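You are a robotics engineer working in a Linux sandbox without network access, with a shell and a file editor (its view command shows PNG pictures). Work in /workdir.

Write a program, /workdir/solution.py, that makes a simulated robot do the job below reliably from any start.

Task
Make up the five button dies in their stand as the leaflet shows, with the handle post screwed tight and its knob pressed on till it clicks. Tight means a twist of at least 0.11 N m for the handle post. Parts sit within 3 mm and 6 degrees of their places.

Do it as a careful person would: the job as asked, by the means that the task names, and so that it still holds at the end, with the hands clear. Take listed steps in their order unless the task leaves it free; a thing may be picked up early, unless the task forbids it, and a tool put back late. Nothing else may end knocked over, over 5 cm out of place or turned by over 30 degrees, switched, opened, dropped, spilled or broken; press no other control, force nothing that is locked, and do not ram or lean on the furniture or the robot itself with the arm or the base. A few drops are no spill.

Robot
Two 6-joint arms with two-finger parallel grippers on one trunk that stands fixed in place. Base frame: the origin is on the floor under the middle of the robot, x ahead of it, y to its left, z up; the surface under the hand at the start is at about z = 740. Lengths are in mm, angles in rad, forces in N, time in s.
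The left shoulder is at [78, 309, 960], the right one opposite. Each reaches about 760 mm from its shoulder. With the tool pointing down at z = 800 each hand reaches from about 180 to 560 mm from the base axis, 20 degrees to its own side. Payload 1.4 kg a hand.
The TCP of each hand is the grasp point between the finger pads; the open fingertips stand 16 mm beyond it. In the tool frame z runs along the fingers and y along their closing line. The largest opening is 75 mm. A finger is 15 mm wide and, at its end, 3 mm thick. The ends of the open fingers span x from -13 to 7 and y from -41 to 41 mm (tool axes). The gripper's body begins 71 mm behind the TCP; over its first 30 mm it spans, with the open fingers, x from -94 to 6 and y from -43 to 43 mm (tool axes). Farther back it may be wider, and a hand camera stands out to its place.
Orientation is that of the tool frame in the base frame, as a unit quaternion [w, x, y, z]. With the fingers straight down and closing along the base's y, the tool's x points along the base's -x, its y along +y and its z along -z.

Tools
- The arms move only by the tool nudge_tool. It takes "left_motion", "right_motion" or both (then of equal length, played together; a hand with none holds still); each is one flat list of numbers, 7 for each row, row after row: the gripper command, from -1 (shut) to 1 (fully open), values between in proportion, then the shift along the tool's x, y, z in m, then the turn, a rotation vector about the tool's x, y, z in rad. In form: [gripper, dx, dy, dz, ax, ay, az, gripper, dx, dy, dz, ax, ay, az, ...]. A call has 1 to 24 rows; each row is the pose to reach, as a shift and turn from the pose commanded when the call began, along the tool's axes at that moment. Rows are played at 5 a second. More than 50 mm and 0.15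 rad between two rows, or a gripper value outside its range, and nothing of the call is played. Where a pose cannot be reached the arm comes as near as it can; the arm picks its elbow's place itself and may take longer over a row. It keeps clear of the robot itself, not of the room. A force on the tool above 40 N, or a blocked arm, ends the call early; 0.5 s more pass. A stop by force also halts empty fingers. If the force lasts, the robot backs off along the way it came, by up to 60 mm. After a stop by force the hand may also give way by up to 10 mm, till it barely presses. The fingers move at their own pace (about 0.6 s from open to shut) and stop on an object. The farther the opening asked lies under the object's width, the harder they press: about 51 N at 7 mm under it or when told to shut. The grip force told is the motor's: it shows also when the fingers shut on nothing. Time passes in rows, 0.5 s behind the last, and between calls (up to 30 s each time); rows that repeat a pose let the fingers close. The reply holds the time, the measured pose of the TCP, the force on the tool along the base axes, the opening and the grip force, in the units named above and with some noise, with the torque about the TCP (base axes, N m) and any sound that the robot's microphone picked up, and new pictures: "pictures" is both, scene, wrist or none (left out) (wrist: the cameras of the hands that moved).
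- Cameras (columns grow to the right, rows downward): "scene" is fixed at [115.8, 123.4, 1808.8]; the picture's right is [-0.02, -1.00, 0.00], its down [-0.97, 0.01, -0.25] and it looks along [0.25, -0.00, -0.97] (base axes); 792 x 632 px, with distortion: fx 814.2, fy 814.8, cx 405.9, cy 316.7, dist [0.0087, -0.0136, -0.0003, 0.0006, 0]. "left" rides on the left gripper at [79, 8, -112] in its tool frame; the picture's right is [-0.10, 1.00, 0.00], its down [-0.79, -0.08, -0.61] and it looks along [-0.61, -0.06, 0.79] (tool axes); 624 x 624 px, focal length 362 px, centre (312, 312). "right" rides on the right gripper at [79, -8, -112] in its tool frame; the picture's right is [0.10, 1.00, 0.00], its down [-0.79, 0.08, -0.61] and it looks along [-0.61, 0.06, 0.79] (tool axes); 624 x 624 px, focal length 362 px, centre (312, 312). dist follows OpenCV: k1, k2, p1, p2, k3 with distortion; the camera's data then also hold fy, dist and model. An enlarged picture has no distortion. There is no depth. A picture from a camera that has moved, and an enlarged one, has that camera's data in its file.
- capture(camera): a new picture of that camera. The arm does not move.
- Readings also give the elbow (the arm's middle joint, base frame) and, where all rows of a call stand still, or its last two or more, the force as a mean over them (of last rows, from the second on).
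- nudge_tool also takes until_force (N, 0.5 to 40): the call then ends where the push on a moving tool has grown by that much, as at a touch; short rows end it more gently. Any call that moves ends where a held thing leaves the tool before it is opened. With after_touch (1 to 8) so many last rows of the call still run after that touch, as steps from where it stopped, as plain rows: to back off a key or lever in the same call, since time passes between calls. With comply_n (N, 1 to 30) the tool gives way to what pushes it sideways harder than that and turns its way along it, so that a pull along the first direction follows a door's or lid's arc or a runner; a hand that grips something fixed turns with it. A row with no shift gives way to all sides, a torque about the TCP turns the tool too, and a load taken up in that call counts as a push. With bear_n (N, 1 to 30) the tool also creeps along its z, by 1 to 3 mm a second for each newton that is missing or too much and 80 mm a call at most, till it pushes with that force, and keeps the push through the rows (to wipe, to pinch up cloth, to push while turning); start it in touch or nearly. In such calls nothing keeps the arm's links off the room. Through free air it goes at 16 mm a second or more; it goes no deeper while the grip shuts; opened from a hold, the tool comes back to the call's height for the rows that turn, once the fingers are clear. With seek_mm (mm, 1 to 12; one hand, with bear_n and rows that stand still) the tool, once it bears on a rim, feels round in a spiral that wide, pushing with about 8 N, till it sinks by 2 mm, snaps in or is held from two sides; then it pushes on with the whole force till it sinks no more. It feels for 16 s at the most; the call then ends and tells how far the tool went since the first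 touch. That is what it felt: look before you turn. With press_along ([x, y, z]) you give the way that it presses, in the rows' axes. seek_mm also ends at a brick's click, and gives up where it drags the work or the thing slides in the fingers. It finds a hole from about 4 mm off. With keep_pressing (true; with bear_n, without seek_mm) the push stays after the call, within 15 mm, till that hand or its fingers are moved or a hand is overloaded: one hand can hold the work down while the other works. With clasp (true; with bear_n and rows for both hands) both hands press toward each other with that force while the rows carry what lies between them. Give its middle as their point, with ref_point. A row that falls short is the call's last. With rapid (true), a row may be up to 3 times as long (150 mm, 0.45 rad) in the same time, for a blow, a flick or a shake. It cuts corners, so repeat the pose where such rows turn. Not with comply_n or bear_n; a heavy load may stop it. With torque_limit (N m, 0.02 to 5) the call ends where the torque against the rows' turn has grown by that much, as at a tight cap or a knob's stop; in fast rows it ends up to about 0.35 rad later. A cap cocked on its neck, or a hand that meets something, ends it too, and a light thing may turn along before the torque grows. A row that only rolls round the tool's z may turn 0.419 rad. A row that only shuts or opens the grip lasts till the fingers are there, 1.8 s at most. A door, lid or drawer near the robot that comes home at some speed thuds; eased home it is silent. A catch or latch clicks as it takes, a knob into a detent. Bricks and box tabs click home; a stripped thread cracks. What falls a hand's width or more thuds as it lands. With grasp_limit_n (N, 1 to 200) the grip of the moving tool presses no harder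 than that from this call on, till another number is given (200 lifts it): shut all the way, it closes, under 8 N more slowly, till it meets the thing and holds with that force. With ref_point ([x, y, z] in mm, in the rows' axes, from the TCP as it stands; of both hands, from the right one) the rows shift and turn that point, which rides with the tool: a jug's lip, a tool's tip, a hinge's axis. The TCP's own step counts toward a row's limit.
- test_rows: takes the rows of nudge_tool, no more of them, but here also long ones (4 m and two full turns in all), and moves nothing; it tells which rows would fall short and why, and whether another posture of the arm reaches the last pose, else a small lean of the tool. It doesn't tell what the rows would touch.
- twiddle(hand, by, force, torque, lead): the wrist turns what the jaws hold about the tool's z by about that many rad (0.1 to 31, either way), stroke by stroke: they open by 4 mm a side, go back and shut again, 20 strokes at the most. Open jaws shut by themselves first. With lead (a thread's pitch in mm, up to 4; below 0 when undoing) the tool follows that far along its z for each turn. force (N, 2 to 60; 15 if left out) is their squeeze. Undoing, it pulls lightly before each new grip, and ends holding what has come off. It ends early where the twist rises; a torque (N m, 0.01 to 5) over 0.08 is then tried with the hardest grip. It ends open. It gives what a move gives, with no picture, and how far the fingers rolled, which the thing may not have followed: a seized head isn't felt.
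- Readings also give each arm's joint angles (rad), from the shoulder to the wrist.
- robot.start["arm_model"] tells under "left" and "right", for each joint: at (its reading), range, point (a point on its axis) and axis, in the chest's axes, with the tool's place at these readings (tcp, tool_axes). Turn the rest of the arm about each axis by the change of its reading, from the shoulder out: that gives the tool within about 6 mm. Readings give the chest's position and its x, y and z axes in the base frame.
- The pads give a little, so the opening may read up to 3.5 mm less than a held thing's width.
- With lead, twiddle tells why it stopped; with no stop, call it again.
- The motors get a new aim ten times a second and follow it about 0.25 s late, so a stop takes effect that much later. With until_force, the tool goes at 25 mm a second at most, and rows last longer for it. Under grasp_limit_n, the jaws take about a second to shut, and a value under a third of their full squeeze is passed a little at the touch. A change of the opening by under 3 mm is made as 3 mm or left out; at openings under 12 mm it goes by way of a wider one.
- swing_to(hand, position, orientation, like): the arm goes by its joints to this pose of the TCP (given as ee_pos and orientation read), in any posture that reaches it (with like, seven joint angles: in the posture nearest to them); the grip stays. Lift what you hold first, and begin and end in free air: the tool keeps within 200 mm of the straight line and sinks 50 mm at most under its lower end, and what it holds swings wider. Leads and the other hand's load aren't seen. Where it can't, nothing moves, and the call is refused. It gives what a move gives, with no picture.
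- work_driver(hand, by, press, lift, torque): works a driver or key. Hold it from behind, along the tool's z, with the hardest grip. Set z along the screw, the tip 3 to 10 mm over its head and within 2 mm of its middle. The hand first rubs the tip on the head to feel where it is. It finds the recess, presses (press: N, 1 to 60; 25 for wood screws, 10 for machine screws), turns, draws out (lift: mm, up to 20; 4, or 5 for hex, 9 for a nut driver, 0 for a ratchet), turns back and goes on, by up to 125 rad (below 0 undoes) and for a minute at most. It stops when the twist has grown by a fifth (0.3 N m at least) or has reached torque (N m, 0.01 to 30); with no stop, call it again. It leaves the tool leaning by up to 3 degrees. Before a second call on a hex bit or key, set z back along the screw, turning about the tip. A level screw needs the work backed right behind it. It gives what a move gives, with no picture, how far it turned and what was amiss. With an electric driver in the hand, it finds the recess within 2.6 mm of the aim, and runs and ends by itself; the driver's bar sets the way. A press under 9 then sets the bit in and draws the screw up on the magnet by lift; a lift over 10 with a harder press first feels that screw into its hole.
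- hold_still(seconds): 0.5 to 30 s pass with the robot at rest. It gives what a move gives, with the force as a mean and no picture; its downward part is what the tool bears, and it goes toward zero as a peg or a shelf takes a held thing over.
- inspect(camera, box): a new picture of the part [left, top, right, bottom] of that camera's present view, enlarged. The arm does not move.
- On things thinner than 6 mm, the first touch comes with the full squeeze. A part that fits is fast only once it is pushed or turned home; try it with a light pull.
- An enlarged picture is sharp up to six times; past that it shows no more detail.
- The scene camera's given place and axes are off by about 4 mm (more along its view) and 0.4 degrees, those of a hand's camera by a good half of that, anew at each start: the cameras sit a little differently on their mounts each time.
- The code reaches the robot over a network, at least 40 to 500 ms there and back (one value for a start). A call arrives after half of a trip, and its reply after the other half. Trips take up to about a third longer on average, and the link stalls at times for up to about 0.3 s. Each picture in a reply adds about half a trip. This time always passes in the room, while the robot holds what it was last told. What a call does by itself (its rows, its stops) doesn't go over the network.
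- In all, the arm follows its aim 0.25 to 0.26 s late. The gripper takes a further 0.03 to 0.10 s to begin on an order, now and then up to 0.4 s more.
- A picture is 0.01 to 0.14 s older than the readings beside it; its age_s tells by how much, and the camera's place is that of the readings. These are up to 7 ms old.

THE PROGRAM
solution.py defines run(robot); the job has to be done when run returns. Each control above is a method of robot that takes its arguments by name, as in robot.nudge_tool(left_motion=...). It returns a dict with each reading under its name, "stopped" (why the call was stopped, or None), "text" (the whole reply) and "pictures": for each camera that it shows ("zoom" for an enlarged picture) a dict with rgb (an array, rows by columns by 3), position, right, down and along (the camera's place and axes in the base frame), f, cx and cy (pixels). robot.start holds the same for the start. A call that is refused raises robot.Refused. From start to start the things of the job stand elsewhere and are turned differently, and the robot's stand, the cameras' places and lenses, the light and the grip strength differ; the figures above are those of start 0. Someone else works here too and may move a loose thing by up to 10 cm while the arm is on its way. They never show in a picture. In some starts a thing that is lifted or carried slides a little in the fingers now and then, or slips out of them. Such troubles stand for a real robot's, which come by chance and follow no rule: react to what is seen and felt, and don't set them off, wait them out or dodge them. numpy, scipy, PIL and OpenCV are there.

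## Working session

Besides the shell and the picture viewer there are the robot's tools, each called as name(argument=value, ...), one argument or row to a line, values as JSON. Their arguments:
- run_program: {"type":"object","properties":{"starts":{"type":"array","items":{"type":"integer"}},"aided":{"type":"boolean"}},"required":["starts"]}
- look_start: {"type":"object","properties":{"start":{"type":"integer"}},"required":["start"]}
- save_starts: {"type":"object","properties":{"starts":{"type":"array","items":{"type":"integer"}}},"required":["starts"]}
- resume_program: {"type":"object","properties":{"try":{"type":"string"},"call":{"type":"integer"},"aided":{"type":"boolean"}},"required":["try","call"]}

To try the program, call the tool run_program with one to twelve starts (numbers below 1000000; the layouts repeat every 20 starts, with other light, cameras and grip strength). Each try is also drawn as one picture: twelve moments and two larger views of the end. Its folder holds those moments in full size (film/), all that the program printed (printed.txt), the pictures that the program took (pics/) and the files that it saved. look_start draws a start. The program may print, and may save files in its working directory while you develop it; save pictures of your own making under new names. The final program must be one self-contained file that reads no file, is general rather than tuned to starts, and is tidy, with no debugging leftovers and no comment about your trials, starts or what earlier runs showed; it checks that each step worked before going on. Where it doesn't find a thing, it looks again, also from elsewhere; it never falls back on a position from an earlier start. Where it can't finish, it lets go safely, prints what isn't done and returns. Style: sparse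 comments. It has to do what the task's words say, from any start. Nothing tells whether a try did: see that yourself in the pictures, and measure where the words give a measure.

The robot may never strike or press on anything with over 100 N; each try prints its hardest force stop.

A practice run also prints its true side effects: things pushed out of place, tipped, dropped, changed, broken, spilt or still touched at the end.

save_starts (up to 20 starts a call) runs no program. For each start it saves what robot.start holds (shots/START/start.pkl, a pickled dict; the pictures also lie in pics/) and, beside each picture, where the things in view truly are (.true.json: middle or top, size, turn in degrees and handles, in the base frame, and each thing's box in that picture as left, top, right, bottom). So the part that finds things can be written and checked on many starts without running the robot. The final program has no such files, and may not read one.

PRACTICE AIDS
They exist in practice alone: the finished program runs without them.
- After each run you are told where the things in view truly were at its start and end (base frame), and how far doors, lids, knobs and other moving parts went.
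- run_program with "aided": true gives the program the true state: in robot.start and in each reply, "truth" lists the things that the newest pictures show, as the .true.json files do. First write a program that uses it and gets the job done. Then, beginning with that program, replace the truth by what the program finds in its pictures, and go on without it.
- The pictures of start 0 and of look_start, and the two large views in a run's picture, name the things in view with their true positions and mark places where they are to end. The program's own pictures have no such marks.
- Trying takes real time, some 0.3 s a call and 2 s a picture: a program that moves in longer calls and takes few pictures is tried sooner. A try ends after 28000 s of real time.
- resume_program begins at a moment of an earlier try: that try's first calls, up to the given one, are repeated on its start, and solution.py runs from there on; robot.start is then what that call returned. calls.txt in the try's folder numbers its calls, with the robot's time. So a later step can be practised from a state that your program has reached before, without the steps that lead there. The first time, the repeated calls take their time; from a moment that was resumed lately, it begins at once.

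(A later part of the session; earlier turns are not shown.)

```bash
cd /workdir && sed -n 1,290p src/g_job.py
```

```text
class Job:
    def __init__(self, robot):
        self.robot, self.world = robot, World()
        self.arms = [Arm(robot, self.world.belief, side) for side in ("left", "right")]
        self.stand, self.planner = self.world.stand, Planner(self.world, self.arms[0].points[0])
        self.scene, self.scene_tone = Body(self.world.belief), self.arms[0].tone
        self.scene.put(Picture(robot.start["pictures"]["scene"]).pose, sigmas(3, 6, 0.3, 0.3))
        self.done, self.goal = [], None

    def attempt(self, action, *arguments):
        """The action's result, or None after a mishap."""
        try:
            return action(*arguments)
        except (Mishap, self.robot.Refused) as mishap:
            print(mishap)

    def missing(self, things=None):
        return [thing for thing in things or self.world.things if not thing.known]

    def overview(self, data=None):
        picture = Picture(data or self.robot.capture(camera="scene")["pictures"]["scene"])
        self.scene_tone, picture.pose = picture.balance(self.scene_tone), self.scene.pose()
        picture.mask_platform()
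        for arm in self.arms:
            arm.mask(picture)
        while found := self.world.search(picture, self.missing(self.world.furniture)):
            views = self.world.align(picture, self.scene, found, together=False)
            show("scene", picture, views)  # dbg

    def look(self, arm):
        """Corrects the belief by a picture and searches it for missing things; returns how well each thing fits."""
        world, belief, picture = self.world, self.world.belief, arm.picture()
        for part in world.parts:
            if part.parent is None:
                part.loosen(sigmas(0.1, 0, 0, 0))
        before = arm.tool()  # dbg
        prior = belief.copy()
        for _ in range(2):
            belief.x, belief.P = (a.copy() for a in prior)
            things = [t for t, _ in world.poses() if t is not world.leaflet]
            views = world.align(picture, arm.camera, [t for t in things if t.behind_fingers or t is arm.held])
            gone = [v.thing for v in views if v.thing.parent is None and v.thing is not arm.held and v.absent()]
            for thing in gone:
                thing.known = False
                note("lost", thing.name)  # dbg
            if not gone:
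                break
        views = [self.slid(arm, v) if v.thing.parent is arm else v for v in views if v.thing.known]
        found = world.search(picture, [t for t in self.missing() if t is not world.leaflet and not t.fallen])
        views += world.align(picture, arm.camera, found, together=False)
        for thing in found:
            thing.loosen(sigmas(1.5, 0, 0, 0))
        show(arm.side, picture, views, arm.tool().minus(before), found)  # dbg
        for view in views:
            world.vote(view)
        world.rename()
        return {view.thing: view.match() for view in views}

    def slid(self, arm, view):
        """Tests whether the held part has slid down in the fingers; returns the view that fits better."""
        world, part = self.world, view.thing
        tries = [world.settle(view.picture, part, view.pose.raised(-drop), world.poses(), sigmas(0.15, 1.2, 0.4, 0.4))
                 for drop in np.arange(0, min(part.shape.height - part.hold, 30), 2.5)]
        best = max(tries, key=View.match)
        if best.match() < view.match() + (0.1 if view.middle[2] - best.middle[2] > 1.2 else 0.25):
            return view
        note("SLID", view.match(), best.match(), best.pose.minus(view.pose))  # dbg
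        part.put(arm.pose().inv() @ best.pose, sigmas(0.8, 1, 1.5, 1.5), arm)
        return (world.align(view.picture, arm.camera, [part], together=False) or [best])[0]

    def travel(self, arm, goal):
        for other in self.arms:
            if other is not arm:
                self.park(other)
        self.goal = arm, goal
        self.go(arm, goal)

    def go(self, arm, goal):
        rows, end = self.planner.path(arm, goal)
        arrived = arm.play(rows) and arm.play(arm.line(arm.command, end, 1.6), until_force=25)
        self.check_hold(arm)
        if not arrived:
            reason = arm.stopped
            arm.shift(15 * UP)
            raise Mishap(f"the {arm.side} arm was stopped: {reason}")
        note("went", arm.side, len(rows), "lag", arm.command.minus(arm.reading)[:3], "off", arm.tool().minus(goal)[:3])  # dbg
        if not arm.in_step or norm(arm.command.p - arm.reading.p) > 14:
            arm.command, arm.in_step = arm.reading.moved(arm.LAG), True

    def park(self, arm, turn=40 * DEG):
        turn *= np.sign(arm.points[0, 1])
        goal = Pose(arm.points[0] * (1, 1, 0) + polar(290, turn, TABLE + 200), tool_axes(turn, 0))
        if norm(goal.p - arm.tool().p) > 40:
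            self.attempt(self.go, arm, goal)

    def view(self, point, distance=165, turn=0.0):
        """Looks at a point with the nearer hand that can; returns that arm or None."""
        for arm in sorted(self.arms, key=lambda a: a.radius(point)):
            goal = self.planner.viewpoint(arm, point, distance, turn)
            if goal:
                arm.opening = 75
                self.attempt(self.travel, arm, goal)
                return arm

    def find(self, things):
        """Looks from one place after another until these things are known."""
        world = self.world
        sweep = [np.array([x, y, TABLE]) for y in (100, 260, 420, 580, -60, -220, -380) for x in (220, 380, 520)]
        for lap, (distance, turn) in enumerate(((165, 0.0), (125, 0.8), (125, -0.8))):
            spots = [t.pose().p for t in self.missing(things) if t.placed]
            rest = [t.pose()([x, y, 0]) for t in world.trays if t.known for x in (-80, 80) for y in (-50, 50)] + sweep
            for spot in spots + (sorted(rest, key=lambda p: norm(p - spots[0])) if spots else rest):
                if not self.missing(things):
                    return
                if arm := self.view(spot, distance, turn):
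                    self.look(arm)
                    for part in self.missing(things):
                        if part in world.parts and self.stand.known and not part.known and (part.fallen or lap):
                            self.trace(arm, part)
        if self.missing(things):
            raise Unfinished("not found: " + ", ".join(t.name for t in self.missing(things)))

    def trace(self, arm, part):
        """Hunts for a fallen part in the last picture and takes it as found where closer looks agree."""
        world = self.world

        def support(view, views):
            cosines = [v.pose.R[:, 2] @ view.pose.R[:, 2] for v in views]
            alike = [v for v, c in zip(views, np.abs(cosines) if part.kind == "sleeve" else cosines)
                     if c > 0.93 and norm(v.middle - view.middle) < 12]
            return max([v.score for v in alike] + [0.3])

        hunts, turns = [world.hunt(arm.seen, part)], [0.0, -0.8, 0.8]
        while True:
            scored = [(np.mean([support(v, views) for views in hunts]) + 0.01 * v.score, v) for v in sum(hunts, [])]
            score, best = max(scored, key=lambda pair: pair[0], default=(0, None))
            if best: show("hunt", arm.seen, hunts[-1][:1]); note("hunt", part.name, score, best.middle, best.pose.R[:, 2], [round(v.score, 2) for v in hunts[-1][:4]])  # dbg
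            if score < 0.47 or (len(hunts) > 2 and score > 0.55) or not turns:
                break
            if arm := self.view(best.middle, 100, turns.pop()) or arm:
                self.look(arm)
                hunts.append(world.hunt(arm.seen, part, best.middle))
        if score >= 0.47 and not part.known:
            axis = best.pose.R[:, 2] * (-1 if part.kind == "sleeve" and best.pose.tilt() > np.pi / 2 else 1)
            pose = Pose(best.middle).facing(axis) @ Pose(-part.middle)
            floor = world.floor(pose.p[None])[0]
            part.fallen = pose.tilt() > 6 * DEG or pose.p[2] > floor + 4
            if part.fallen:
                part.put(pose, sigmas(4, 2.5, 4, 4))
            else:
                part.put(Pose(np.r_[best.middle[:2], floor]), sigmas(4, 0.15, 0.2, 0))
            note("TRACED", part.name, pose.p, pose.tilt() / DEG, part.fallen)  # dbg
            self.look(arm)

    def survey(self):
        world, pictures = self.world, self.robot.start["pictures"]
        self.overview(pictures["scene"])
        for arm in self.arms:
            picture = arm.picture(pictures[arm.side])
            picture.blocked[:] = 0
            views = world.align(picture, arm.camera, [arm.fingers], together=False)
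            show("fingers", picture, views, arm.fingers.local().minus(Pose()))  # dbg
        for turn in (40 * DEG, 85 * DEG, 0):
            if self.missing(world.furniture):
                for arm in self.arms:
                    self.park(arm, turn)
                self.overview()
        spots = [t.pose()([x, 0, 0]) for t in world.trays if t.known for x in (-55, 70)]
        for spot in sorted(spots + [self.stand.pose().p] * self.stand.known, key=lambda p: p[1]):
            if arm := self.view(spot):
                self.look(arm)
        self.find([self.stand] + world.parts)

    def seat(self, part, height=0.0):
        return Pose(self.stand.pose()(part.seat + height * UP))

    def pick(self, arm, part, grasp):
        planner, part.width = self.planner, part.breadth(grasp)
        arm.opening = min(part.width + 18, 75)
        for _ in range(4):
            costs = planner.costs(arm, part, part.pose(), grasp)
            if not np.isfinite(costs.min()):
                raise Mishap(f"no room to grasp the {part.name}")
            yaw = YAWS[costs.argmin()]
            turned = Pose(R=rot(yaw * UP)) @ grasp
            rise = part.rise(part.pose() @ turned)
            over = (part.pose() @ turned).raised(rise - 10).moved(10 * arm.slant(part.pose().p))
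            aside = planner.stand_off(arm, over, part.pose().p + (-part.shape.radius, 0, part.hold))
            self.travel(arm, over.moved(aside).raised(min(aside[0], 10)))
            if self.look(arm).get(part, 0) < self.world.SEEN or not part.known:
                part.known = False
                raise Mishap(f"the {part.name} is not where it was")
            goal = part.pose() @ turned
            still_free = planner.costs(arm, part, part.pose(), grasp, [yaw])[0] < costs.min() + 3
            if still_free and norm((goal.p + aside - arm.tool().p)[:2]) < 12:
                break
        else:
            raise Mishap(f"the hand did not get over the {part.name}")
        if not arm.ease(goal.raised(rise - (8 if aside.any() else 12)), goal, step=2.5, until_force=20):
            arm.shift(rise * UP)
            raise Mishap(f"the fingers met something at the {part.name}")
        note("at grasp off", arm.tool().minus(goal)[:3], "lag", arm.command.minus(arm.reading)[:3], aside[0])  # dbg
        self.take_hold(arm, part)

    def in_hand(self, arm):
        """The tool's pose over the place on which the held part is to rest, turned to heading 0."""
        part = arm.held
        grasp = part.pose().inv() @ arm.tool()
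        if part.lean is not None:
            return part.resting(tool_axes(0, part.lean) @ grasp.R.T) @ grasp
        return Pose(R=rot(-heading(grasp.R) * UP)) @ grasp

    def aim(self, arm, place, yaw):
        return Pose(place.p, rot(yaw * UP)) @ self.in_hand(arm)

    def check_hold(self, arm):
        part = arm.held
        if part and arm.gap < 0.55 * part.width:
            part.put(Pose(part.pose().p * (1, 1, 0) + TABLE * UP), sigmas(50, 1, 1, 0))
            part.lose()
            arm.held, part.behind_fingers = None, True
            note("SLIP", part.name, part.pose().p, arm.tool().p); self.robot.capture(camera="scene")  # dbg
            arm.shift(25 * UP)
            raise Mishap(f"the {part.name} slipped out of the fingers")

    def bring(self, arm, place, height, yaws=YAWS):
        """Carries the held part to `height` over a place and looks; returns the hand's heading."""
        part, slide = arm.held, 15 * (arm.held.kind == "post")
        for _ in range(4):
            planned, grasp = place(), self.in_hand(arm)
            if part.lean is None:
                grasp = Pose(part.hold * UP, grasp.R) @ Pose(-FINGERTIP)
            else:
                grasp = grasp.raised(2)
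            costs = self.planner.costs(arm, part, planned, grasp, yaws)
            if not np.isfinite(costs.min()):
                raise Mishap(f"no room to put the {part.name}")
            yaw = yaws[costs.argmin()]
            self.travel(arm, self.aim(arm, planned.raised(height + slide).moved(10 * arm.slant(planned.p)), yaw))
            self.look(arm)
            if not self.stand.known:
                raise Mishap("the stand is not where it was")
            note("in hand", (arm.tool().inv() @ part.pose())(part.hold * UP), (arm.tool().inv() @ part.pose()).R[:, 2])  # dbg
            still_free = self.planner.costs(arm, part, place(), grasp, [yaw])[0] < costs.min() + 3
            if still_free and norm((self.aim(arm, place(), yaw).p - arm.tool().p)[:2]) < 12:
                return yaw
        raise Mishap(f"the {part.name} did not get over its place")

    def let_go(self, arm, part):
        part.attach(None)
        arm.grip(min(part.width + 12, 75))
        arm.held, part.behind_fingers = None, True
        arm.shift((part.rise(arm.tool()) + 2) * UP)

    def lower(self, arm, depth):
        """Lowers the held part by about `depth` and on until it rests, then takes the push off again."""
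        arm.shift(-(depth + 1) * UP, 2.0, until_force=25)
        for _ in range(4):
            before = arm.reading.p[2]
            arm.shift(-3 * UP, 1.5, until_force=25)
            note("lower", before - arm.reading.p[2], arm.force, arm.command.minus(arm.reading)[:3])  # dbg
            if before - arm.reading.p[2] < 1:
                break
        arm.shift(2.5 * UP)

    def set_down(self, arm, spot, yaws=YAWS):
        part = arm.held
        yaw = self.bring(arm, lambda: spot, 6, yaws)
        arm.ease(self.aim(arm, spot.raised(5), yaw), until_force=20)
        self.lower(arm, arm.tool().p[2] - self.aim(arm, spot, yaw).p[2])
        note("set down", arm.tool().p - self.aim(arm, spot, yaw).p, part.pose().tilt() / DEG, arm.force)  # dbg
        self.check_hold(arm)
        self.let_go(arm, part)
        if part.lean is None:
            part.put(Pose(part.pose().p * (1, 1, 0) + spot.p[2] * UP), sigmas(2.5, 0.15, 0.2, 0))
            part.fallen = False
        else:
            part.lose()

    def put_aside(self, arm):
        """Frees the hand after a mishap."""
        part = arm.held
        if part.entered:
            return self.let_go(arm, part)
        for spot in islice(self.planner.free_spots(part, [arm]), 12):
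            self.attempt(self.set_down, arm, spot)
            if not arm.held:
                return
```

```bash
cd /workdir && sed -n 291,540p src/g_job.py
```

```text
        self.lower(arm, part.pose().p[2] - part.extent(-part.pose().R[2]) - self.world.floor(part.pose().p[None])[0])
        self.let_go(arm, part)
        part.lose()

    def enter(self, arm):
        """Brings the held part's foot into what guides it."""
        part = arm.held

        def off():
            return part.pose().p - self.seat(part, part.depth).p

        for attempt in range(6):
            yaw = self.bring(arm, lambda: self.seat(part), part.depth + 2)
            arm.ease(self.aim(arm, self.seat(part, part.depth + 2), yaw))
            self.check_hold(arm)
            self.look(arm)
            note("above seen", off(), part.pose().tilt() / DEG)  # dbg
            if norm(off()[:2]) > 2.0 + 0.5 * attempt:
                continue
            arm.shift(-(off()[2] + 7) * UP, 1.5, until_force=25)
            for _ in range(3):
                note("pushed", off(), arm.force)  # dbg
                self.check_hold(arm)
                if off()[2] < -3:
                    part.entered = part.kind in FASTENED
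                    return
                self.look(arm)
                note("blocked", off())  # dbg
                across = off() * (1, 1, 0)
                arm.shift(-across - 2 * unit(across) - 1.5 * UP, 0.8)
        raise Mishap(f"the {part.name} does not go in")

    def seated(self, arm, part):
        """Whether the part sits in its place, seen by this arm where it is and, in doubt, from elsewhere."""
        fit = 0
        for turn, doubt in ((None, sigmas(0.5, 4, 2, 0)), (0.8, sigmas(2, 8, 5, 0)), (-0.8, sigmas(2, 8, 5, 0))):
            arm = self.view(self.seat(part, part.middle[2]).p, 90, turn) if turn else arm
            if arm:
                part.put(Pose(part.seat), doubt, self.stand)
                fit, pose = self.look(arm).get(part, 0), part.local()
                off = pose.p - part.seat
                note("seated?", part.name, off, pose.tilt() / DEG, fit)  # dbg
                if fit > 0.5 and norm(off[:2]) < 2 and -4 < off[2] < 3.5 and pose.tilt() < 5 * DEG:
                    part.put(Pose(np.r_[pose.p[:2], part.seat[2]]), sigmas(0.25, 0.15, 0.4, 0), self.stand)
                    part.fallen = False
                    return True
        if fit < 0.5 and not part.entered:
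            part.lose()
        return False

    def drop_in(self, arm):
        part = arm.held
        self.enter(arm)
        arm.shift((self.seat(part).p[2] - part.pose().p[2] - 3) * UP, 2.0, until_force=25)
        note("home", part.pose().p - self.seat(part).p, arm.force)  # dbg
        self.let_go(arm, part)

    def press_on(self, arm):
        knob = arm.held
        arm.sounds.clear()
        if not knob.entered:
            self.enter(arm)
        start = arm.command
        while "snap" not in arm.sounds and arm.force[2] < 35 and start.p[2] - arm.command.p[2] < 90 and not arm.stopped:
            arm.shift(-5 * UP, 1.7)
            note("press", knob.pose().p - self.seat(knob).p, arm.force, arm.command.minus(arm.reading)[:3])  # dbg
        arm.shift((arm.reading.p[2] - arm.command.p[2] - 4) * UP)
        self.let_go(arm, knob)
        knob.fast = "snap" in arm.sounds
        if not knob.fast:
            raise Mishap("the knob did not click")

    def take_hold(self, arm, part):
        """Shuts the fingers on a part that stands between them and sees how it sits."""
        world = self.world
        arm.grip(0)
        note("gap", arm.gap, part.width)  # dbg
        if part.kind in SIZED and part.width == 2 * part.shape.radius:
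            part.votes += [4 * (abs(arm.gap + 1.2 - 2 * t.shape.radius) < 1.3) for t in world.sizes(part.kind)]
        if not -3.5 < arm.gap - part.width < 1.5:
            empty = arm.gap < 0.4 * part.width
            arm.grip(min(part.width + 18, 75))
            arm.shift(part.rise(arm.tool()) * UP)
            if not part.parent and (empty or part.fallen):
                world.empty += [part.pose()(part.middle)] if empty else []
                part.known = False
            world.rename()
            raise Mishap(f"the fingers missed the {part.name}")
        arm.held, part.behind_fingers = part, False
        if part.parent is None:
            part.loosen(sigmas(1.8, 1, 3, 3) if part.fallen else sigmas(1.2, 0.2, 1.5, 0))
        self.look(arm)
        part.attach(arm)
        part.loosen(sigmas(0.15, 0.15, 0.4, 0.4))
        note("in hand", (arm.tool().inv() @ part.pose())(part.hold * UP), (arm.tool().inv() @ part.pose()).R[:, 2])  # dbg

    def swivel(self, arm, grasp, foot, yaw, press=0.0, step=0.13, **options):
        """Turns the hand to a heading about the upright axis through `foot`."""
        middle = arm.azimuth(foot.p)
        first, yaw = middle + wrap(np.array([heading(arm.tool().R), yaw]) - middle)
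        yaws = np.linspace(first, yaw, int(abs(yaw - first) / step) + 2)[1:]
        goals = [Pose(foot.p, rot(a * UP)) @ grasp for a in yaws]
        rows = [arm.command]
        for goal, q in zip(goals, arm.solve(goals)[0]):
            rows += arm.line(rows[-1], arm.reading_for(goal, q).moved(arm.LAG - press * UP), 30, 0.145)
        return arm.play(rows[1:], **options)

    def tight(self, arm, post):
        """Twists in small steps; True once the wrist bears well over the twist asked for."""
        grasp, foot, yaw = self.in_hand(arm), post.pose(), heading(arm.tool().R)
        for i in range(1, 15):
            self.swivel(arm, grasp, foot, yaw - 0.03 * i, 2.0)
            arm.play([arm.command] * 3)
            note("twist", arm.torque, arm.command.minus(arm.reading)[5] * 100)  # dbg
            if arm.torque[2] > TWIST + 0.16:
                return True
        return False

    def screw(self, arm, grasp):
        post, stand = arm.held, self.stand
        if not post.entered:
            self.enter(arm)
            arm.shift(-5 * UP, 1.5)
        turned = 0.0

        def foot():
            return self.seat(post, stand.pose().inv()(post.pose().p)[2] - post.seat[2])

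        while turned < 60:
            first, last = self.planner.stroke(arm, post, foot(), grasp)
            if not arm.held:
                for _ in range(2):
                    self.swivel(arm, grasp, foot(), first)
                    self.look(arm)
                    if norm((arm.tool() @ grasp.inv()).p - foot().p) < 4:
                        break
                self.take_hold(arm, post)
            stopped = not self.swivel(arm, self.in_hand(arm), foot(), last, 3.0, torque_limit=0.22)
            turned += max(first - last, 0.7)
            post.attach(stand)
            post.loosen(sigmas(0.5, 1.5, 1, 0))
            stand.loosen(sigmas(1.5, 0, 0, 2))
            self.look(arm)
            note("stroke", turned, first, last, stopped, post.local().p - post.seat, post.local().tilt() / DEG, arm.torque)  # dbg
            tight = stopped and post.local().p[2] - post.seat[2] < 1.5 and self.tight(arm, post)
            arm.grip(post.width + 20)
            arm.held, post.behind_fingers = None, True
            if tight:
                post.fast = True
                costs = self.planner.costs(arm, post, foot(), grasp)
                self.swivel(arm, grasp, foot(), YAWS[costs.argmin()])
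                return self.let_go(arm, post)
        raise Unfinished("the post does not come tight")

    def advance(self, part):
        """Takes the part one step on; True once it sits in its place."""
        def from_seat():
            return norm((part.pose().p - self.seat(part).p)[:2])

        self.find([self.stand])
        if part.placed and not part.known and from_seat() < 20 and self.seated(None, part) and part.fast:
            return True
        self.find([part])
        part.entered, part.width = part.entered and from_seat() < 6, 2 * part.shape.radius
        step = self.planner.route(self.arms, part, self.seat(part)) or self.planner.righting(self.arms, part)
        if not step:
            part.lose()
            raise Mishap(f"no hand can take the {part.name}")
        arm, part.lean = step.arm, step.lean
        self.pick(arm, part, step.grasp)
        if step.spot:
            self.set_down(arm, step.spot, step.yaws)
            return False
        if part.kind == "post":
            self.screw(arm, step.grasp)
        elif part.kind == "knob":
            self.press_on(arm)
        else:
            self.drop_in(arm)
        return self.seated(arm, part)

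    def fit(self, part):
        self.planner.shunned, self.world.empty = [], []
        for _ in range(18):
            self.goal = None
            fitted = self.attempt(self.advance, part)
            if fitted:
                return
            if fitted is None and self.goal:
                self.planner.shunned.append(self.goal)
            self.free_hands()
        raise Unfinished(f"the {part.name} could not be fitted")

    def free_hands(self):
        for arm in self.arms:
            if arm.held:
                self.put_aside(arm)

    def review(self):
        """Looks the stand over; a topmost part that does not show in its place is to be done again."""
        fits = {}
        for turn in (0.7, -0.7):
            self.find([self.stand])
            if arm := self.view(self.stand.pose()(70 * UP), 120, turn):
                fits.update({thing: max(fit, fits.get(thing, 0)) for thing, fit in self.look(arm).items()})
        for part in self.done[:]:
            if part.kind in ("plunger", "knob") and fits.get(part, 0) < 0.45:
                note("REVIEW", part.name, fits.get(part))  # dbg
                self.done.remove(part)
                part.lose()

    def assemble(self):
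        for part in self.world.parts:
            if part not in self.done:
                checkpoint(self, part.name)  # dbg
                if CONFIG.get("on"): go_on(self, part); continue  # dbg
                self.fit(part)
                self.done.append(part)

    def work(self):
        if self.stand.placed: self.survey = lambda: None  # dbg
        self.survey()
        self.assemble()
        if _S.get("bad"): return  # dbg
        self.review()
        self.assemble()

    def withdraw(self):
        self.attempt(self.free_hands)
        for arm in self.arms:
            self.park(arm)


def run(robot):
    job = Job(robot)
    try:
        job.attempt(job.work)
    except Unfinished as reason:
        print(reason)
    job.withdraw()
    left = [part.name for part in job.world.parts if part not in job.done]
    print("Not done: " + ", ".join(left) if left else "The dies are made up.")
```

View /workdir/v/a.jpg

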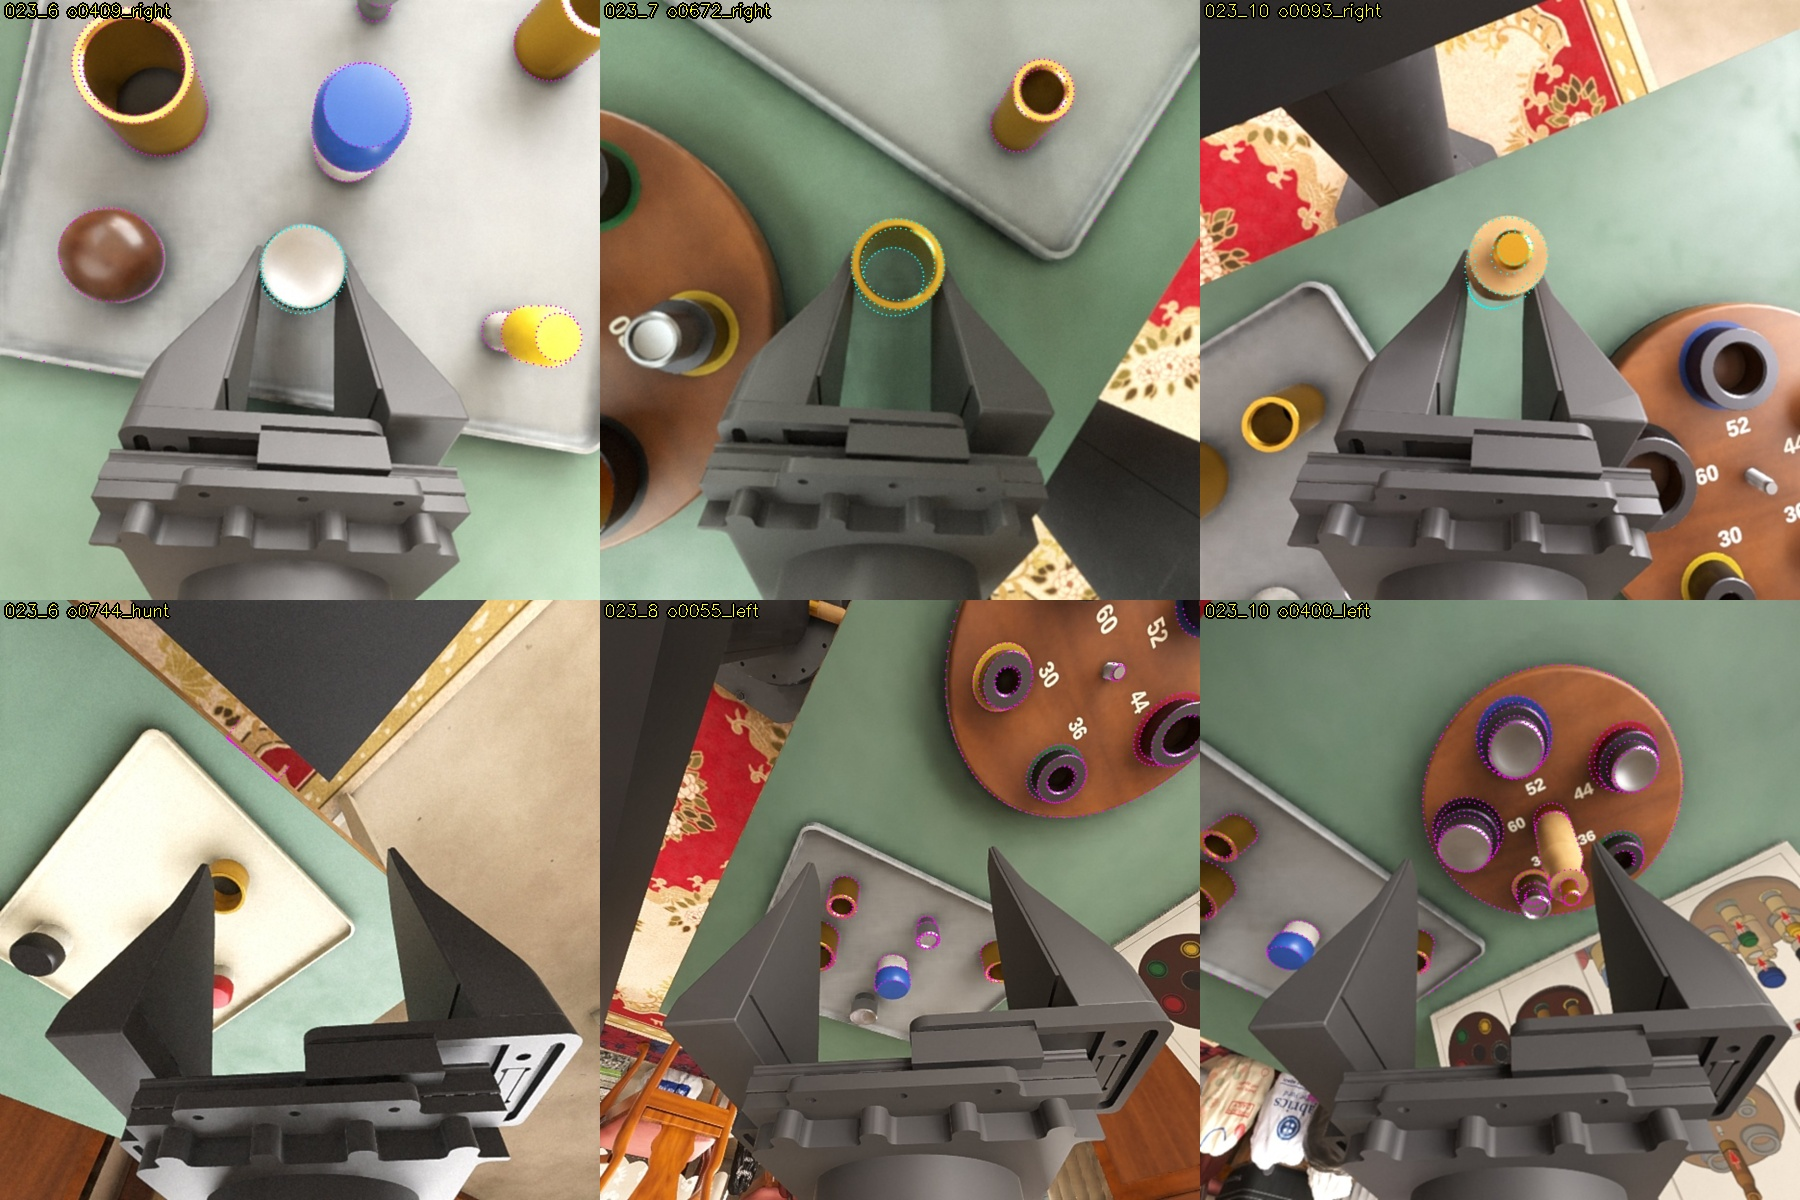

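```bash
cd /workdir && cat lk.py x2.py near.py ed.py; df -h /workdir | tail -1; ls runs | tr '\n' ' '
```

```text
"""offline looks: for n,job,arm,picture in looks(run)"""
import replay,pickle,numpy as np,cv2
from PIL import Image
m=replay.load(); Pose=m.Pose
def looks(run,want=lambda n:True):
    d='/workdir/runs/'+run; F=replay.Fake(d,0,0)
    try: L=pickle.load(open(d+'/looks.pkl','rb'))
    except FileNotFoundError: L=[l[2] for l in pickle.load(open(d+'/log.pkl','rb')) if l[0]=='state']
    for o in L:
        if not want(o['n']): continue
        class R: start=F.start
        job=m.Job(R); arm=[a for a in job.arms if a.side==o['side']][0]; z=np.zeros(6)
        for i,(p,Rm,known,on) in o['poses'].items():
            t=job.world.things[i]; P=Pose(p,Rm)
            t.put(job.stand.pose().inv()@P,z,job.stand) if on else t.put(P,z); t.known=known
        arm.reading=Pose(*o['tool']); arm.gap=o['gap']; arm.tone=o['tone']; arm.camera.put(arm.reading.inv()@Pose(*o['camera']),z,arm); job.world.belief.P*=1e-3
        data=dict(F.calls[o['n']][4]['pictures'][o['side']],rgb=np.array(Image.open(F.files[o['n']]).convert('RGB')))
        yield o['n'],job,arm,arm.picture(data)
def draw(picture,views,crop=None,size=90,zoom=2):
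    im=cv2.resize(picture.rgb[:,:,::-1].astype(np.uint8),None,fx=zoom,fy=zoom,interpolation=cv2.INTER_CUBIC)
    for k,v in enumerate(views):
        for u in v.uv: cv2.circle(im,tuple(np.rint(((u+.5)*zoom-.5)*16).astype(int)),18,(255,0,255) if k==0 else (255,255,0),-1,cv2.LINE_AA,4)
    if crop is not None: im=cv2.getRectSubPix(im,(2*size*zoom,)*2,tuple(float(x) for x in np.array(crop)*zoom))
    return im
from lk import *
import time,sys,mont
np.set_printoptions(suppress=True,precision=2,linewidth=200)
run,name,a,b=sys.argv[1],sys.argv[2],int(sys.argv[3]),int(sys.argv[4]); ims=[];labs=[]
for n,job,arm,pic in looks(run,lambda n:a<=n<=b):
    part=[p for p in job.world.parts if m._short(p)==name][0]; t=time.time()
    V=job.world.hunt(pic,part)
    print(n,'%.1fs'%(time.time()-t),' | '.join('%.2f %.2f %s %s'%(v.score,v.match(),v.middle.round(),v.pose.R[:,2]) for v in V[:3]),flush=True)
    if V: ims.append(draw(pic,V[:1],pic.project(V[0].middle),70)); labs.append('%d %.2f t%d'%(n,V[0].score,V[0].pose.tilt()/m.DEG))
mont.mont(ims,'/workdir/v/'+sys.argv[5],6,280,labs)
"""montage of the overlays nearest to given calls: near.py out cols width run:n ..."""
import sys,glob,mont
fs=[];labs=[]
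for a in sys.argv[4:]:
    r,n=a.split(':'); tag='hunt' if n.endswith('h') else '[lr]*'; n=int(n.rstrip('h'))
    f=min(glob.glob('/workdir/runs/%s/o*_%s.jpg'%(r.replace('_','_start'),tag)),key=lambda f:abs(int(f.split('/o')[-1][:4])-n)); fs.append(f); labs.append(r+' '+f.split('/')[-1][:-4])
mont.mont(fs,'/workdir/v/'+sys.argv[1],int(sys.argv[2]),int(sys.argv[3]),labs)
def sub(p,*pairs):
    p='/workdir/src/'+p; s=open(p).read()
    for a,b in zip(pairs[::2],pairs[1::2]):
        assert s.count(a)==1,(p,a,s.count(a)); s=s.replace(a,b)
    open(p,'w').write(s)
def method(p,name,text):
    """replace the method or function `name` (first match) by text"""
    import re
    p='/workdir/src/'+p; s=open(p).read()
    m=re.search(r'^( *)def %s\(.*?(?=^\n+(?:\1| {0,3})(?:def |class |@)|\Z)'%name,s,re.S|re.M)
    assert m,name
    open(p,'w').write(s[:m.start()]+text.strip('\n')+'\n'+s[m.end():] if text else s[:m.start()-1]+s[m.end():])
/dev/vda        252G  7.2G   74G   9% /
002_start1 003_start0 004_start0 005_start0 006_start0 006_start1 006_start11 007_start0 007_start11 008_start0 009_start0 010_start0 011_start0 012_start0 013_start0 014_start0 015_start0 016_start0 017_start0 018_start1 018_start10 018_start2 018_start3 018_start4 018_start5 018_start6 018_start7 018_start8 018_start9 019_start9 020_start11 020_start12 020_start13 020_start14 020_start15 020_start16 020_start17 020_start19 020_start3 020_start9 021_start15 022_start0 022_start12 022_start14 022_start15 022_start20 022_start3 022_start34 022_start9 023_start1 023_start10 023_start15 023_start2 023_start4 023_start6 023_start7 023_start8 
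```

```bash
cd /workdir && ls runs/023_start8 | grep -v '^o0\|^o1\|^o2\|^o3\|^cp' ; for r in 8; do echo == $r; grep -E "DROP|PRINT|TRACED|righting|SLIP|lost|FLIP" runs/023_start$r/notes.txt | cut -c1-170 | head -30; done; ls runs/023_start8/film | head -20
```

```text
calls.txt
film
film.png
log.pkl
notes.txt
pics
printed.txt
solution.py
start.pkl
== 8
   0 DROPS [0, np.int64(3), np.int64(6), np.int64(7), np.int64(9), np.int64(15)] {np.int64(6), np.int64(7)}
  43 DROP post moving [286.09  36.43 795.46]
  46 SLIP post [285.29  36.61 740.  ] [285.02  35.85 886.99]
  48 PRINT the post slipped out of the fingers
 472 PRINT FAILED post not found: post
 543 DROP red anvil moving [432.01 273.23 797.52]
 546 SLIP red anvil [432.06 273.67 740.  ] [429.88 273.84 870.78]
 548 PRINT the red anvil slipped out of the fingers
 593 TRACED red anvil [424.92 324.29 743.05] 8.14 True
 601 SLIP red anvil [422.21 172.2  740.  ] [420.65 172.39 835.79]
 603 PRINT the red anvil slipped out of the fingers
 623 TRACED red anvil [424.34 203.08 764.94] 0.48 True
 685 DROP black sleeve tipped [312.36  19.8  810.38]
 688 SLIP black sleeve [309.79  18.6  740.  ] [321.61  25.28 874.35]
 690 PRINT the black sleeve slipped out of the fingers
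 743 TRACED black sleeve [315.82   9.29 746.21] 21.14 True
 755 PRINT the fingers missed the black sleeve
 806 TRACED black sleeve [310.43   7.66 743.1 ] 18.43 True
 814 PRINT the fingers missed the black sleeve
 852 TRACED black sleeve [307.89  13.04 745.26] 17.42 True
 893 SLIP blue sleeve [314.97 444.31 740.  ] [312.31 434.07 830.  ]
 895 PRINT the blue sleeve slipped out of the fingers
 911 TRACED blue sleeve [183.85 467.45 760.72] 71.04 True
 912 PRINT no hand can take the blue sleeve
 924 TRACED blue sleeve [173.24 440.8  755.57] 79.70 True
 925 righting blue sleeve left 16.70 pitch -135.00 width 41.40 lean -40.00 [320. 415. 744.] [ 90. 105. 285. 315.]
 925 FLIP blue sleeve
 933 PRINT the fingers met something at the blue sleeve
 933 righting blue sleeve left 5.10 pitch 55.00 width 41.40 lean 50.00 [365. 430. 744.] [ 0. 15. 45. 60.]
 940 PRINT the fingers missed the blue sleeve
00_0s.png
01_90s.png
02_297s.png
03_628s.png
04_1108s.png
05_1703s.png
06_2257s.png
07_3137s.png
08_3509s.png
09_3903s.png
10_4747s.png
11_5154s.png
```

```bash
cd /workdir && for r in 6 7 10 15; do grep -n "lost stand" runs/023_start$r/notes.txt | head -4 | tr '\n' ';'; echo; done; grep -B4 -A3 "lost stand" runs/023_start7/notes.txt | cut -c1-220 | head -24
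```

```text
361: 405 lost stand;
590: 665 lost stand;
76:  86 lost stand;
222: 272 lost stand;
 662 route red sleeve left inf -20.00 None [inf inf inf inf inf inf inf]
 662 righting red sleeve right 3.00 pitch -45.00 width 36.40 lean -40.00 [335. -50. 740.] [120.]
 662 FLIP red sleeve
 664 went right 24 lag [-1.01 -0.9  -3.02] off [-0.28 -0.47  0.53]
 665 lost stand
 665 look right tray:52/0.2 tray:49 s2:72 s3:2/0.2 s4:74/0.5 p0:12 [ 1.5 -0.1 -1.6] [ 0.5 -0.9 -1.1]
 666 at grasp off [-0.38 -0.91 -0.33] lag [-0.62 -0.39 -2.26] 0.00
 667 gap 34.80 36.40
```

```bash
cd /workdir && python3 near.py a.jpg 3 600 023_6:405 023_7:665 023_10:86 023_15:272 023_8:911h 023_8:924h
```

```text
(no output)
```

View /workdir/v/a.jpg

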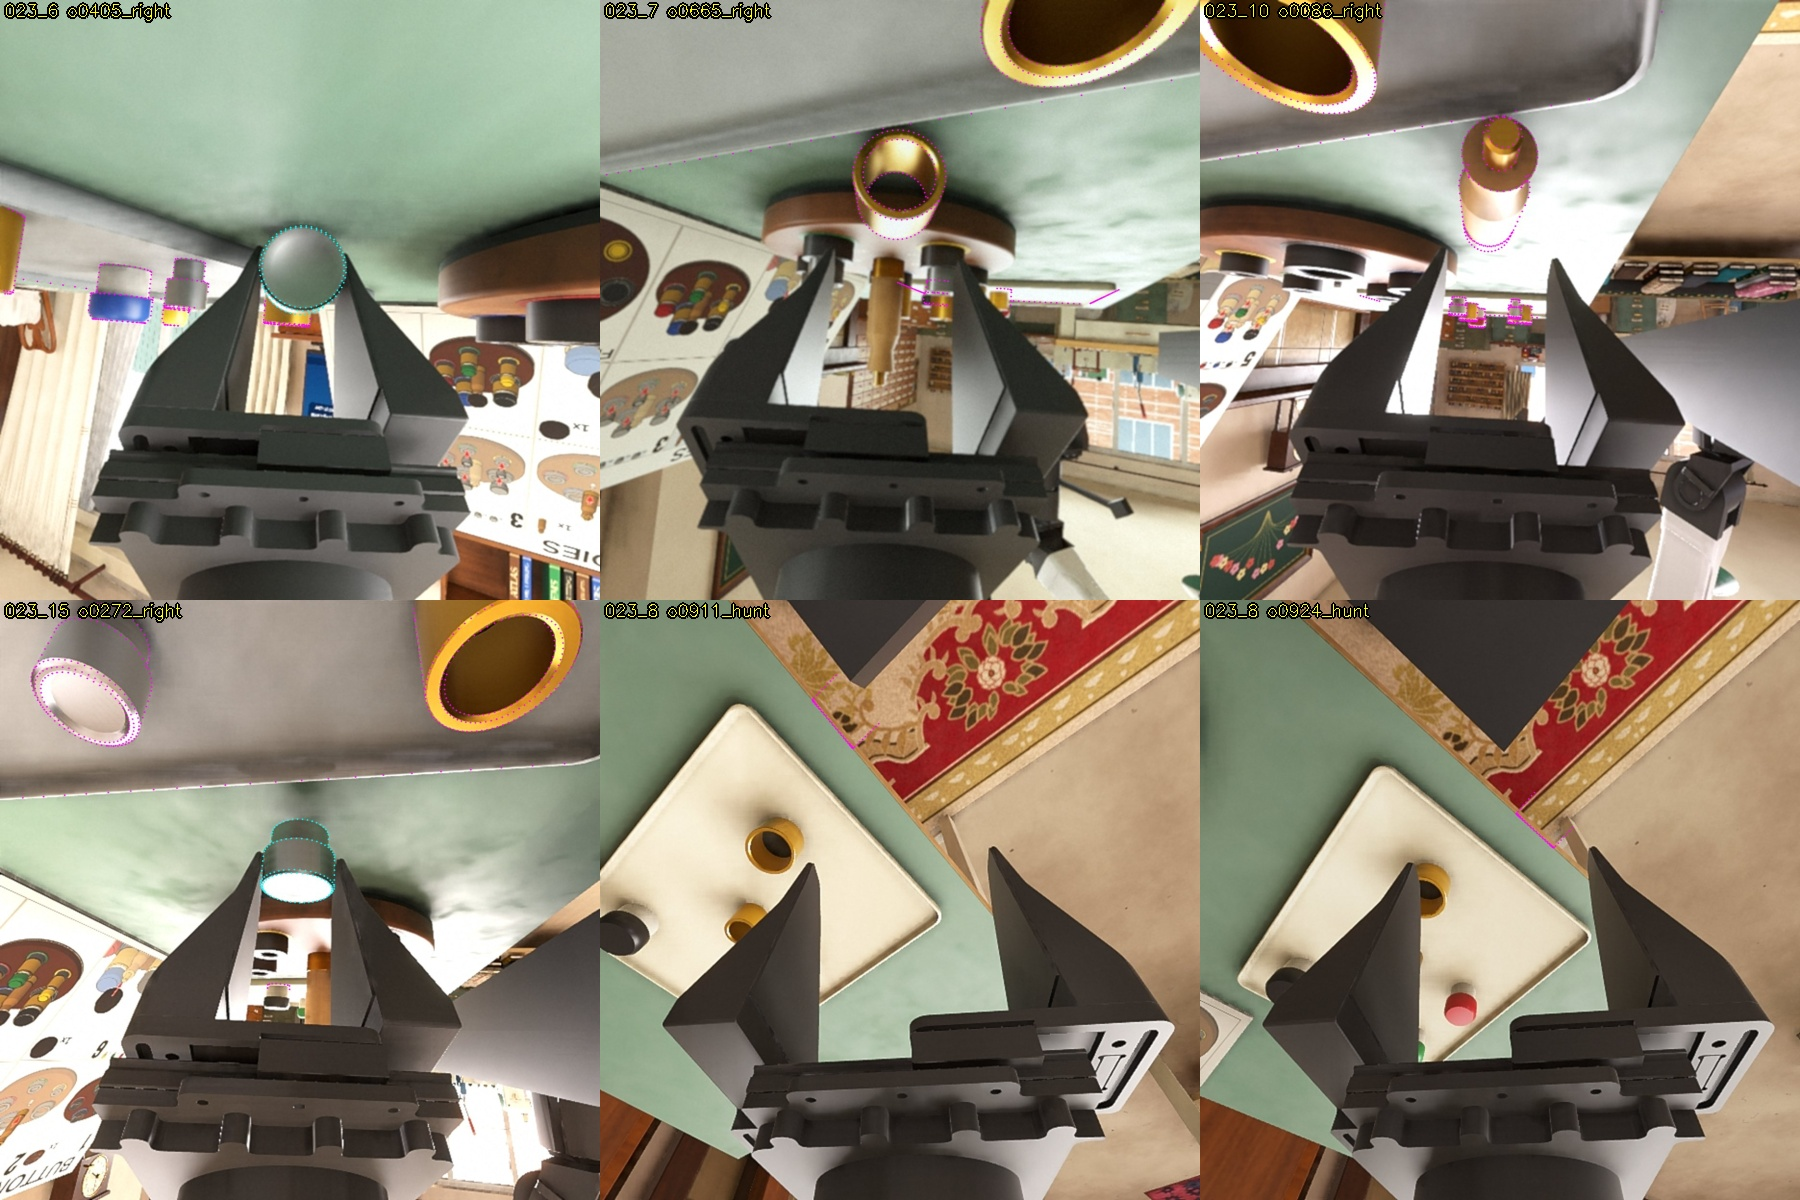

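View /workdir/runs/023_start8/film.png

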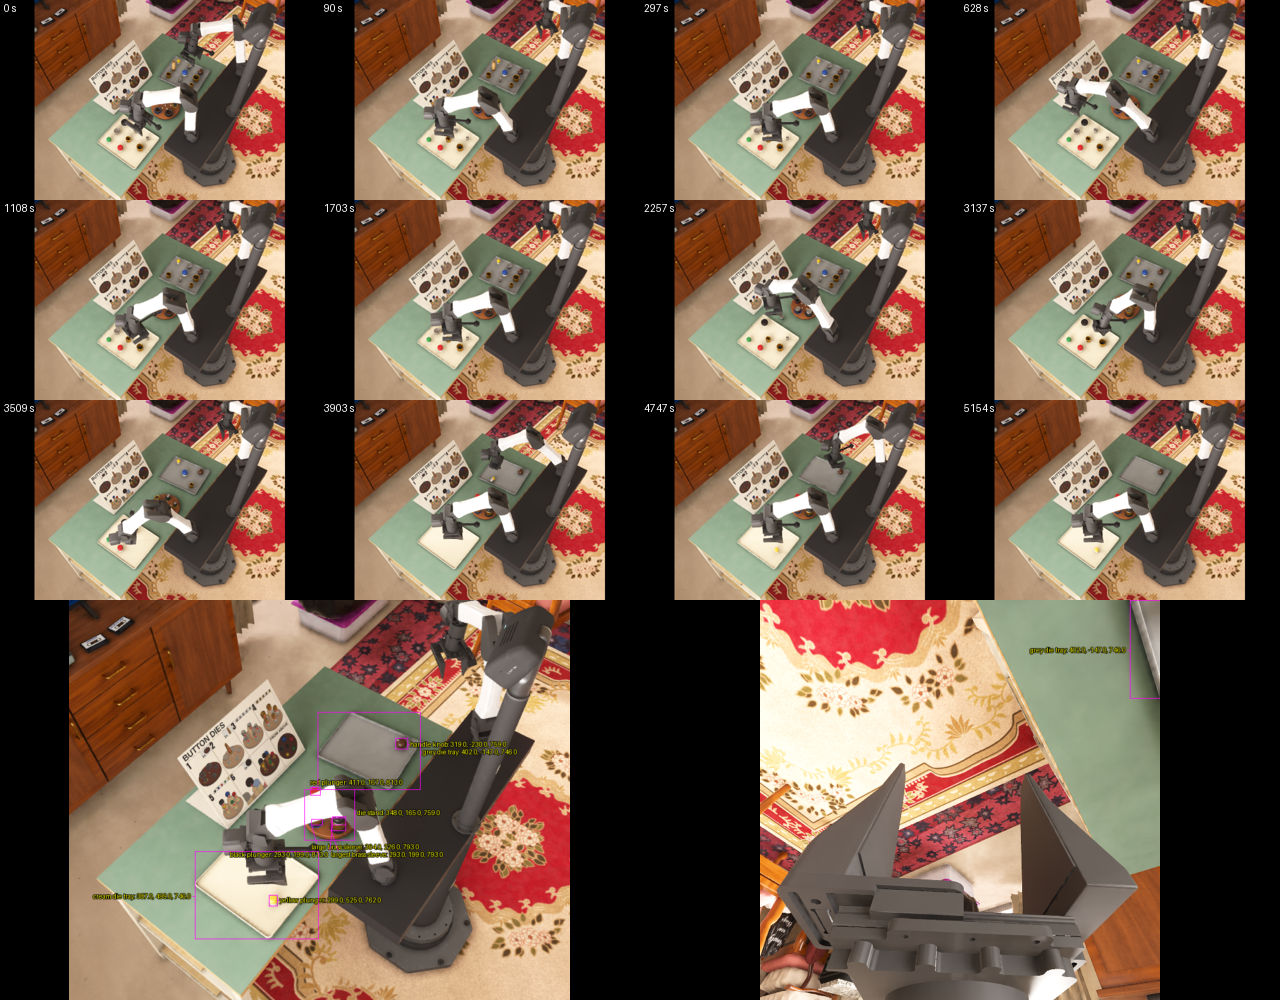

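```bash
cd /workdir && grep -E " hunt " runs/023_start8/notes.txt | awk '$1>895 && $1<925' | grep -v "look hunt" | cut -c1-170; python3 x2.py 023_start8 s1 896 912 a.jpg; cat runs/023_start8/printed.txt | tail -5
```

```text
 898 hunt blue sleeve 0.40273553 [318.02 463.56 767.63] [-0.69 -0.28  0.67] [np.float32(0.4), np.float32(0.39), np.float32(0.38), np.float32(0.38)]
 901 hunt blue sleeve 0.73 [193.66 482.73 758.34] [ 0.99 -0.01 -0.14] [np.float64(0.73), np.float64(0.6), np.float64(0.5), np.float32(0.41)]
 905 hunt blue sleeve 0.63 [184.82 481.6  765.59] [0.06 0.94 0.32] [np.float32(0.64), np.float32(0.63), np.float32(0.49), np.float32(0.49)]
 908 hunt blue sleeve 0.53 [184.82 481.6  765.59] [0.06 0.94 0.32] [np.float32(0.53), np.float64(0.53), np.float64(0.52), np.float32(0.5)]
 911 hunt blue sleeve 0.47 [184.82 481.6  765.59] [0.06 0.94 0.32] [np.float32(0.48), np.float32(0.45), np.float32(0.44), np.float64(0.37)]
 915 hunt blue sleeve 0.65 [188.   440.76 758.25] [-0.98  0.   -0.18] [np.float64(0.65), np.float64(0.62), np.float64(0.58), np.float64(0.49)]
 918 hunt blue sleeve 0.61 [188.   440.76 758.25] [-0.98  0.   -0.18] [np.float32(0.58), np.float32(0.58), np.float32(0.55), np.float32(0.55)]
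 921 hunt blue sleeve 0.51 [188.   440.76 758.25] [-0.98  0.   -0.18] [np.float32(0.53), np.float32(0.46), np.float64(0.43), np.float32(0.37)]
 924 hunt blue sleeve 0.53 [188.   440.76 758.25] [-0.98  0.   -0.18] [np.float64(0.7), np.float64(0.62), np.float64(0.58), np.float64(0.56)]
898 2.1s 0.40 0.53 [318. 464. 768.] [-0.69 -0.28  0.67] | 0.39 0.66 [312. 464. 760.] [-0.16 -0.18  0.97] | 0.38 0.47 [318. 462. 766.] [-0.7  -0.11  0.71]
901 2.2s 0.73 0.79 [194. 483. 758.] [ 0.99 -0.01 -0.14] | 0.60 0.72 [189. 487. 764.] [0.05 0.95 0.32] | 0.50 0.81 [194. 481. 763.] [-0.99  0.01  0.14]
905 2.3s 0.64 0.62 [185. 482. 766.] [0.06 0.94 0.32] | 0.49 0.58 [185. 483. 756.] [-0.02 -0.99 -0.14] | 0.42 0.52 [317. 468. 764.] [-0.61 -0.5   0.61]
908 2.4s 0.53 0.65 [187. 542. 762.] [0.99 0.   0.13] | 0.52 0.55 [181. 538. 760.] [0.02 1.   0.06] | 0.50 0.62 [181. 538. 759.] [-0.04 -1.   -0.06]
911 2.3s 0.61 0.74 [187. 418. 762.] [ 0.99 -0.    0.15] | 0.57 0.72 [187. 394. 762.] [ 0.99 -0.    0.15] | 0.53 0.74 [187. 434. 762.] [ 0.99 -0.    0.15]
912 3.0s 0.56 0.71 [188. 401. 762.] [ 0.99 -0.    0.15] | 0.55 0.82 [188. 401. 759.] [-0.99  0.   -0.16] | 0.48 0.75 [188. 427. 763.] [ 0.99 -0.    0.15]
940 the fingers missed the blue sleeve
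1036 the green sleeve slipped out of the fingers
1197 the yellow plunger slipped out of the fingers
1255 the yellow plunger slipped out of the fingers
1631 FAILED yellow plunger not found: yellow plunger
```

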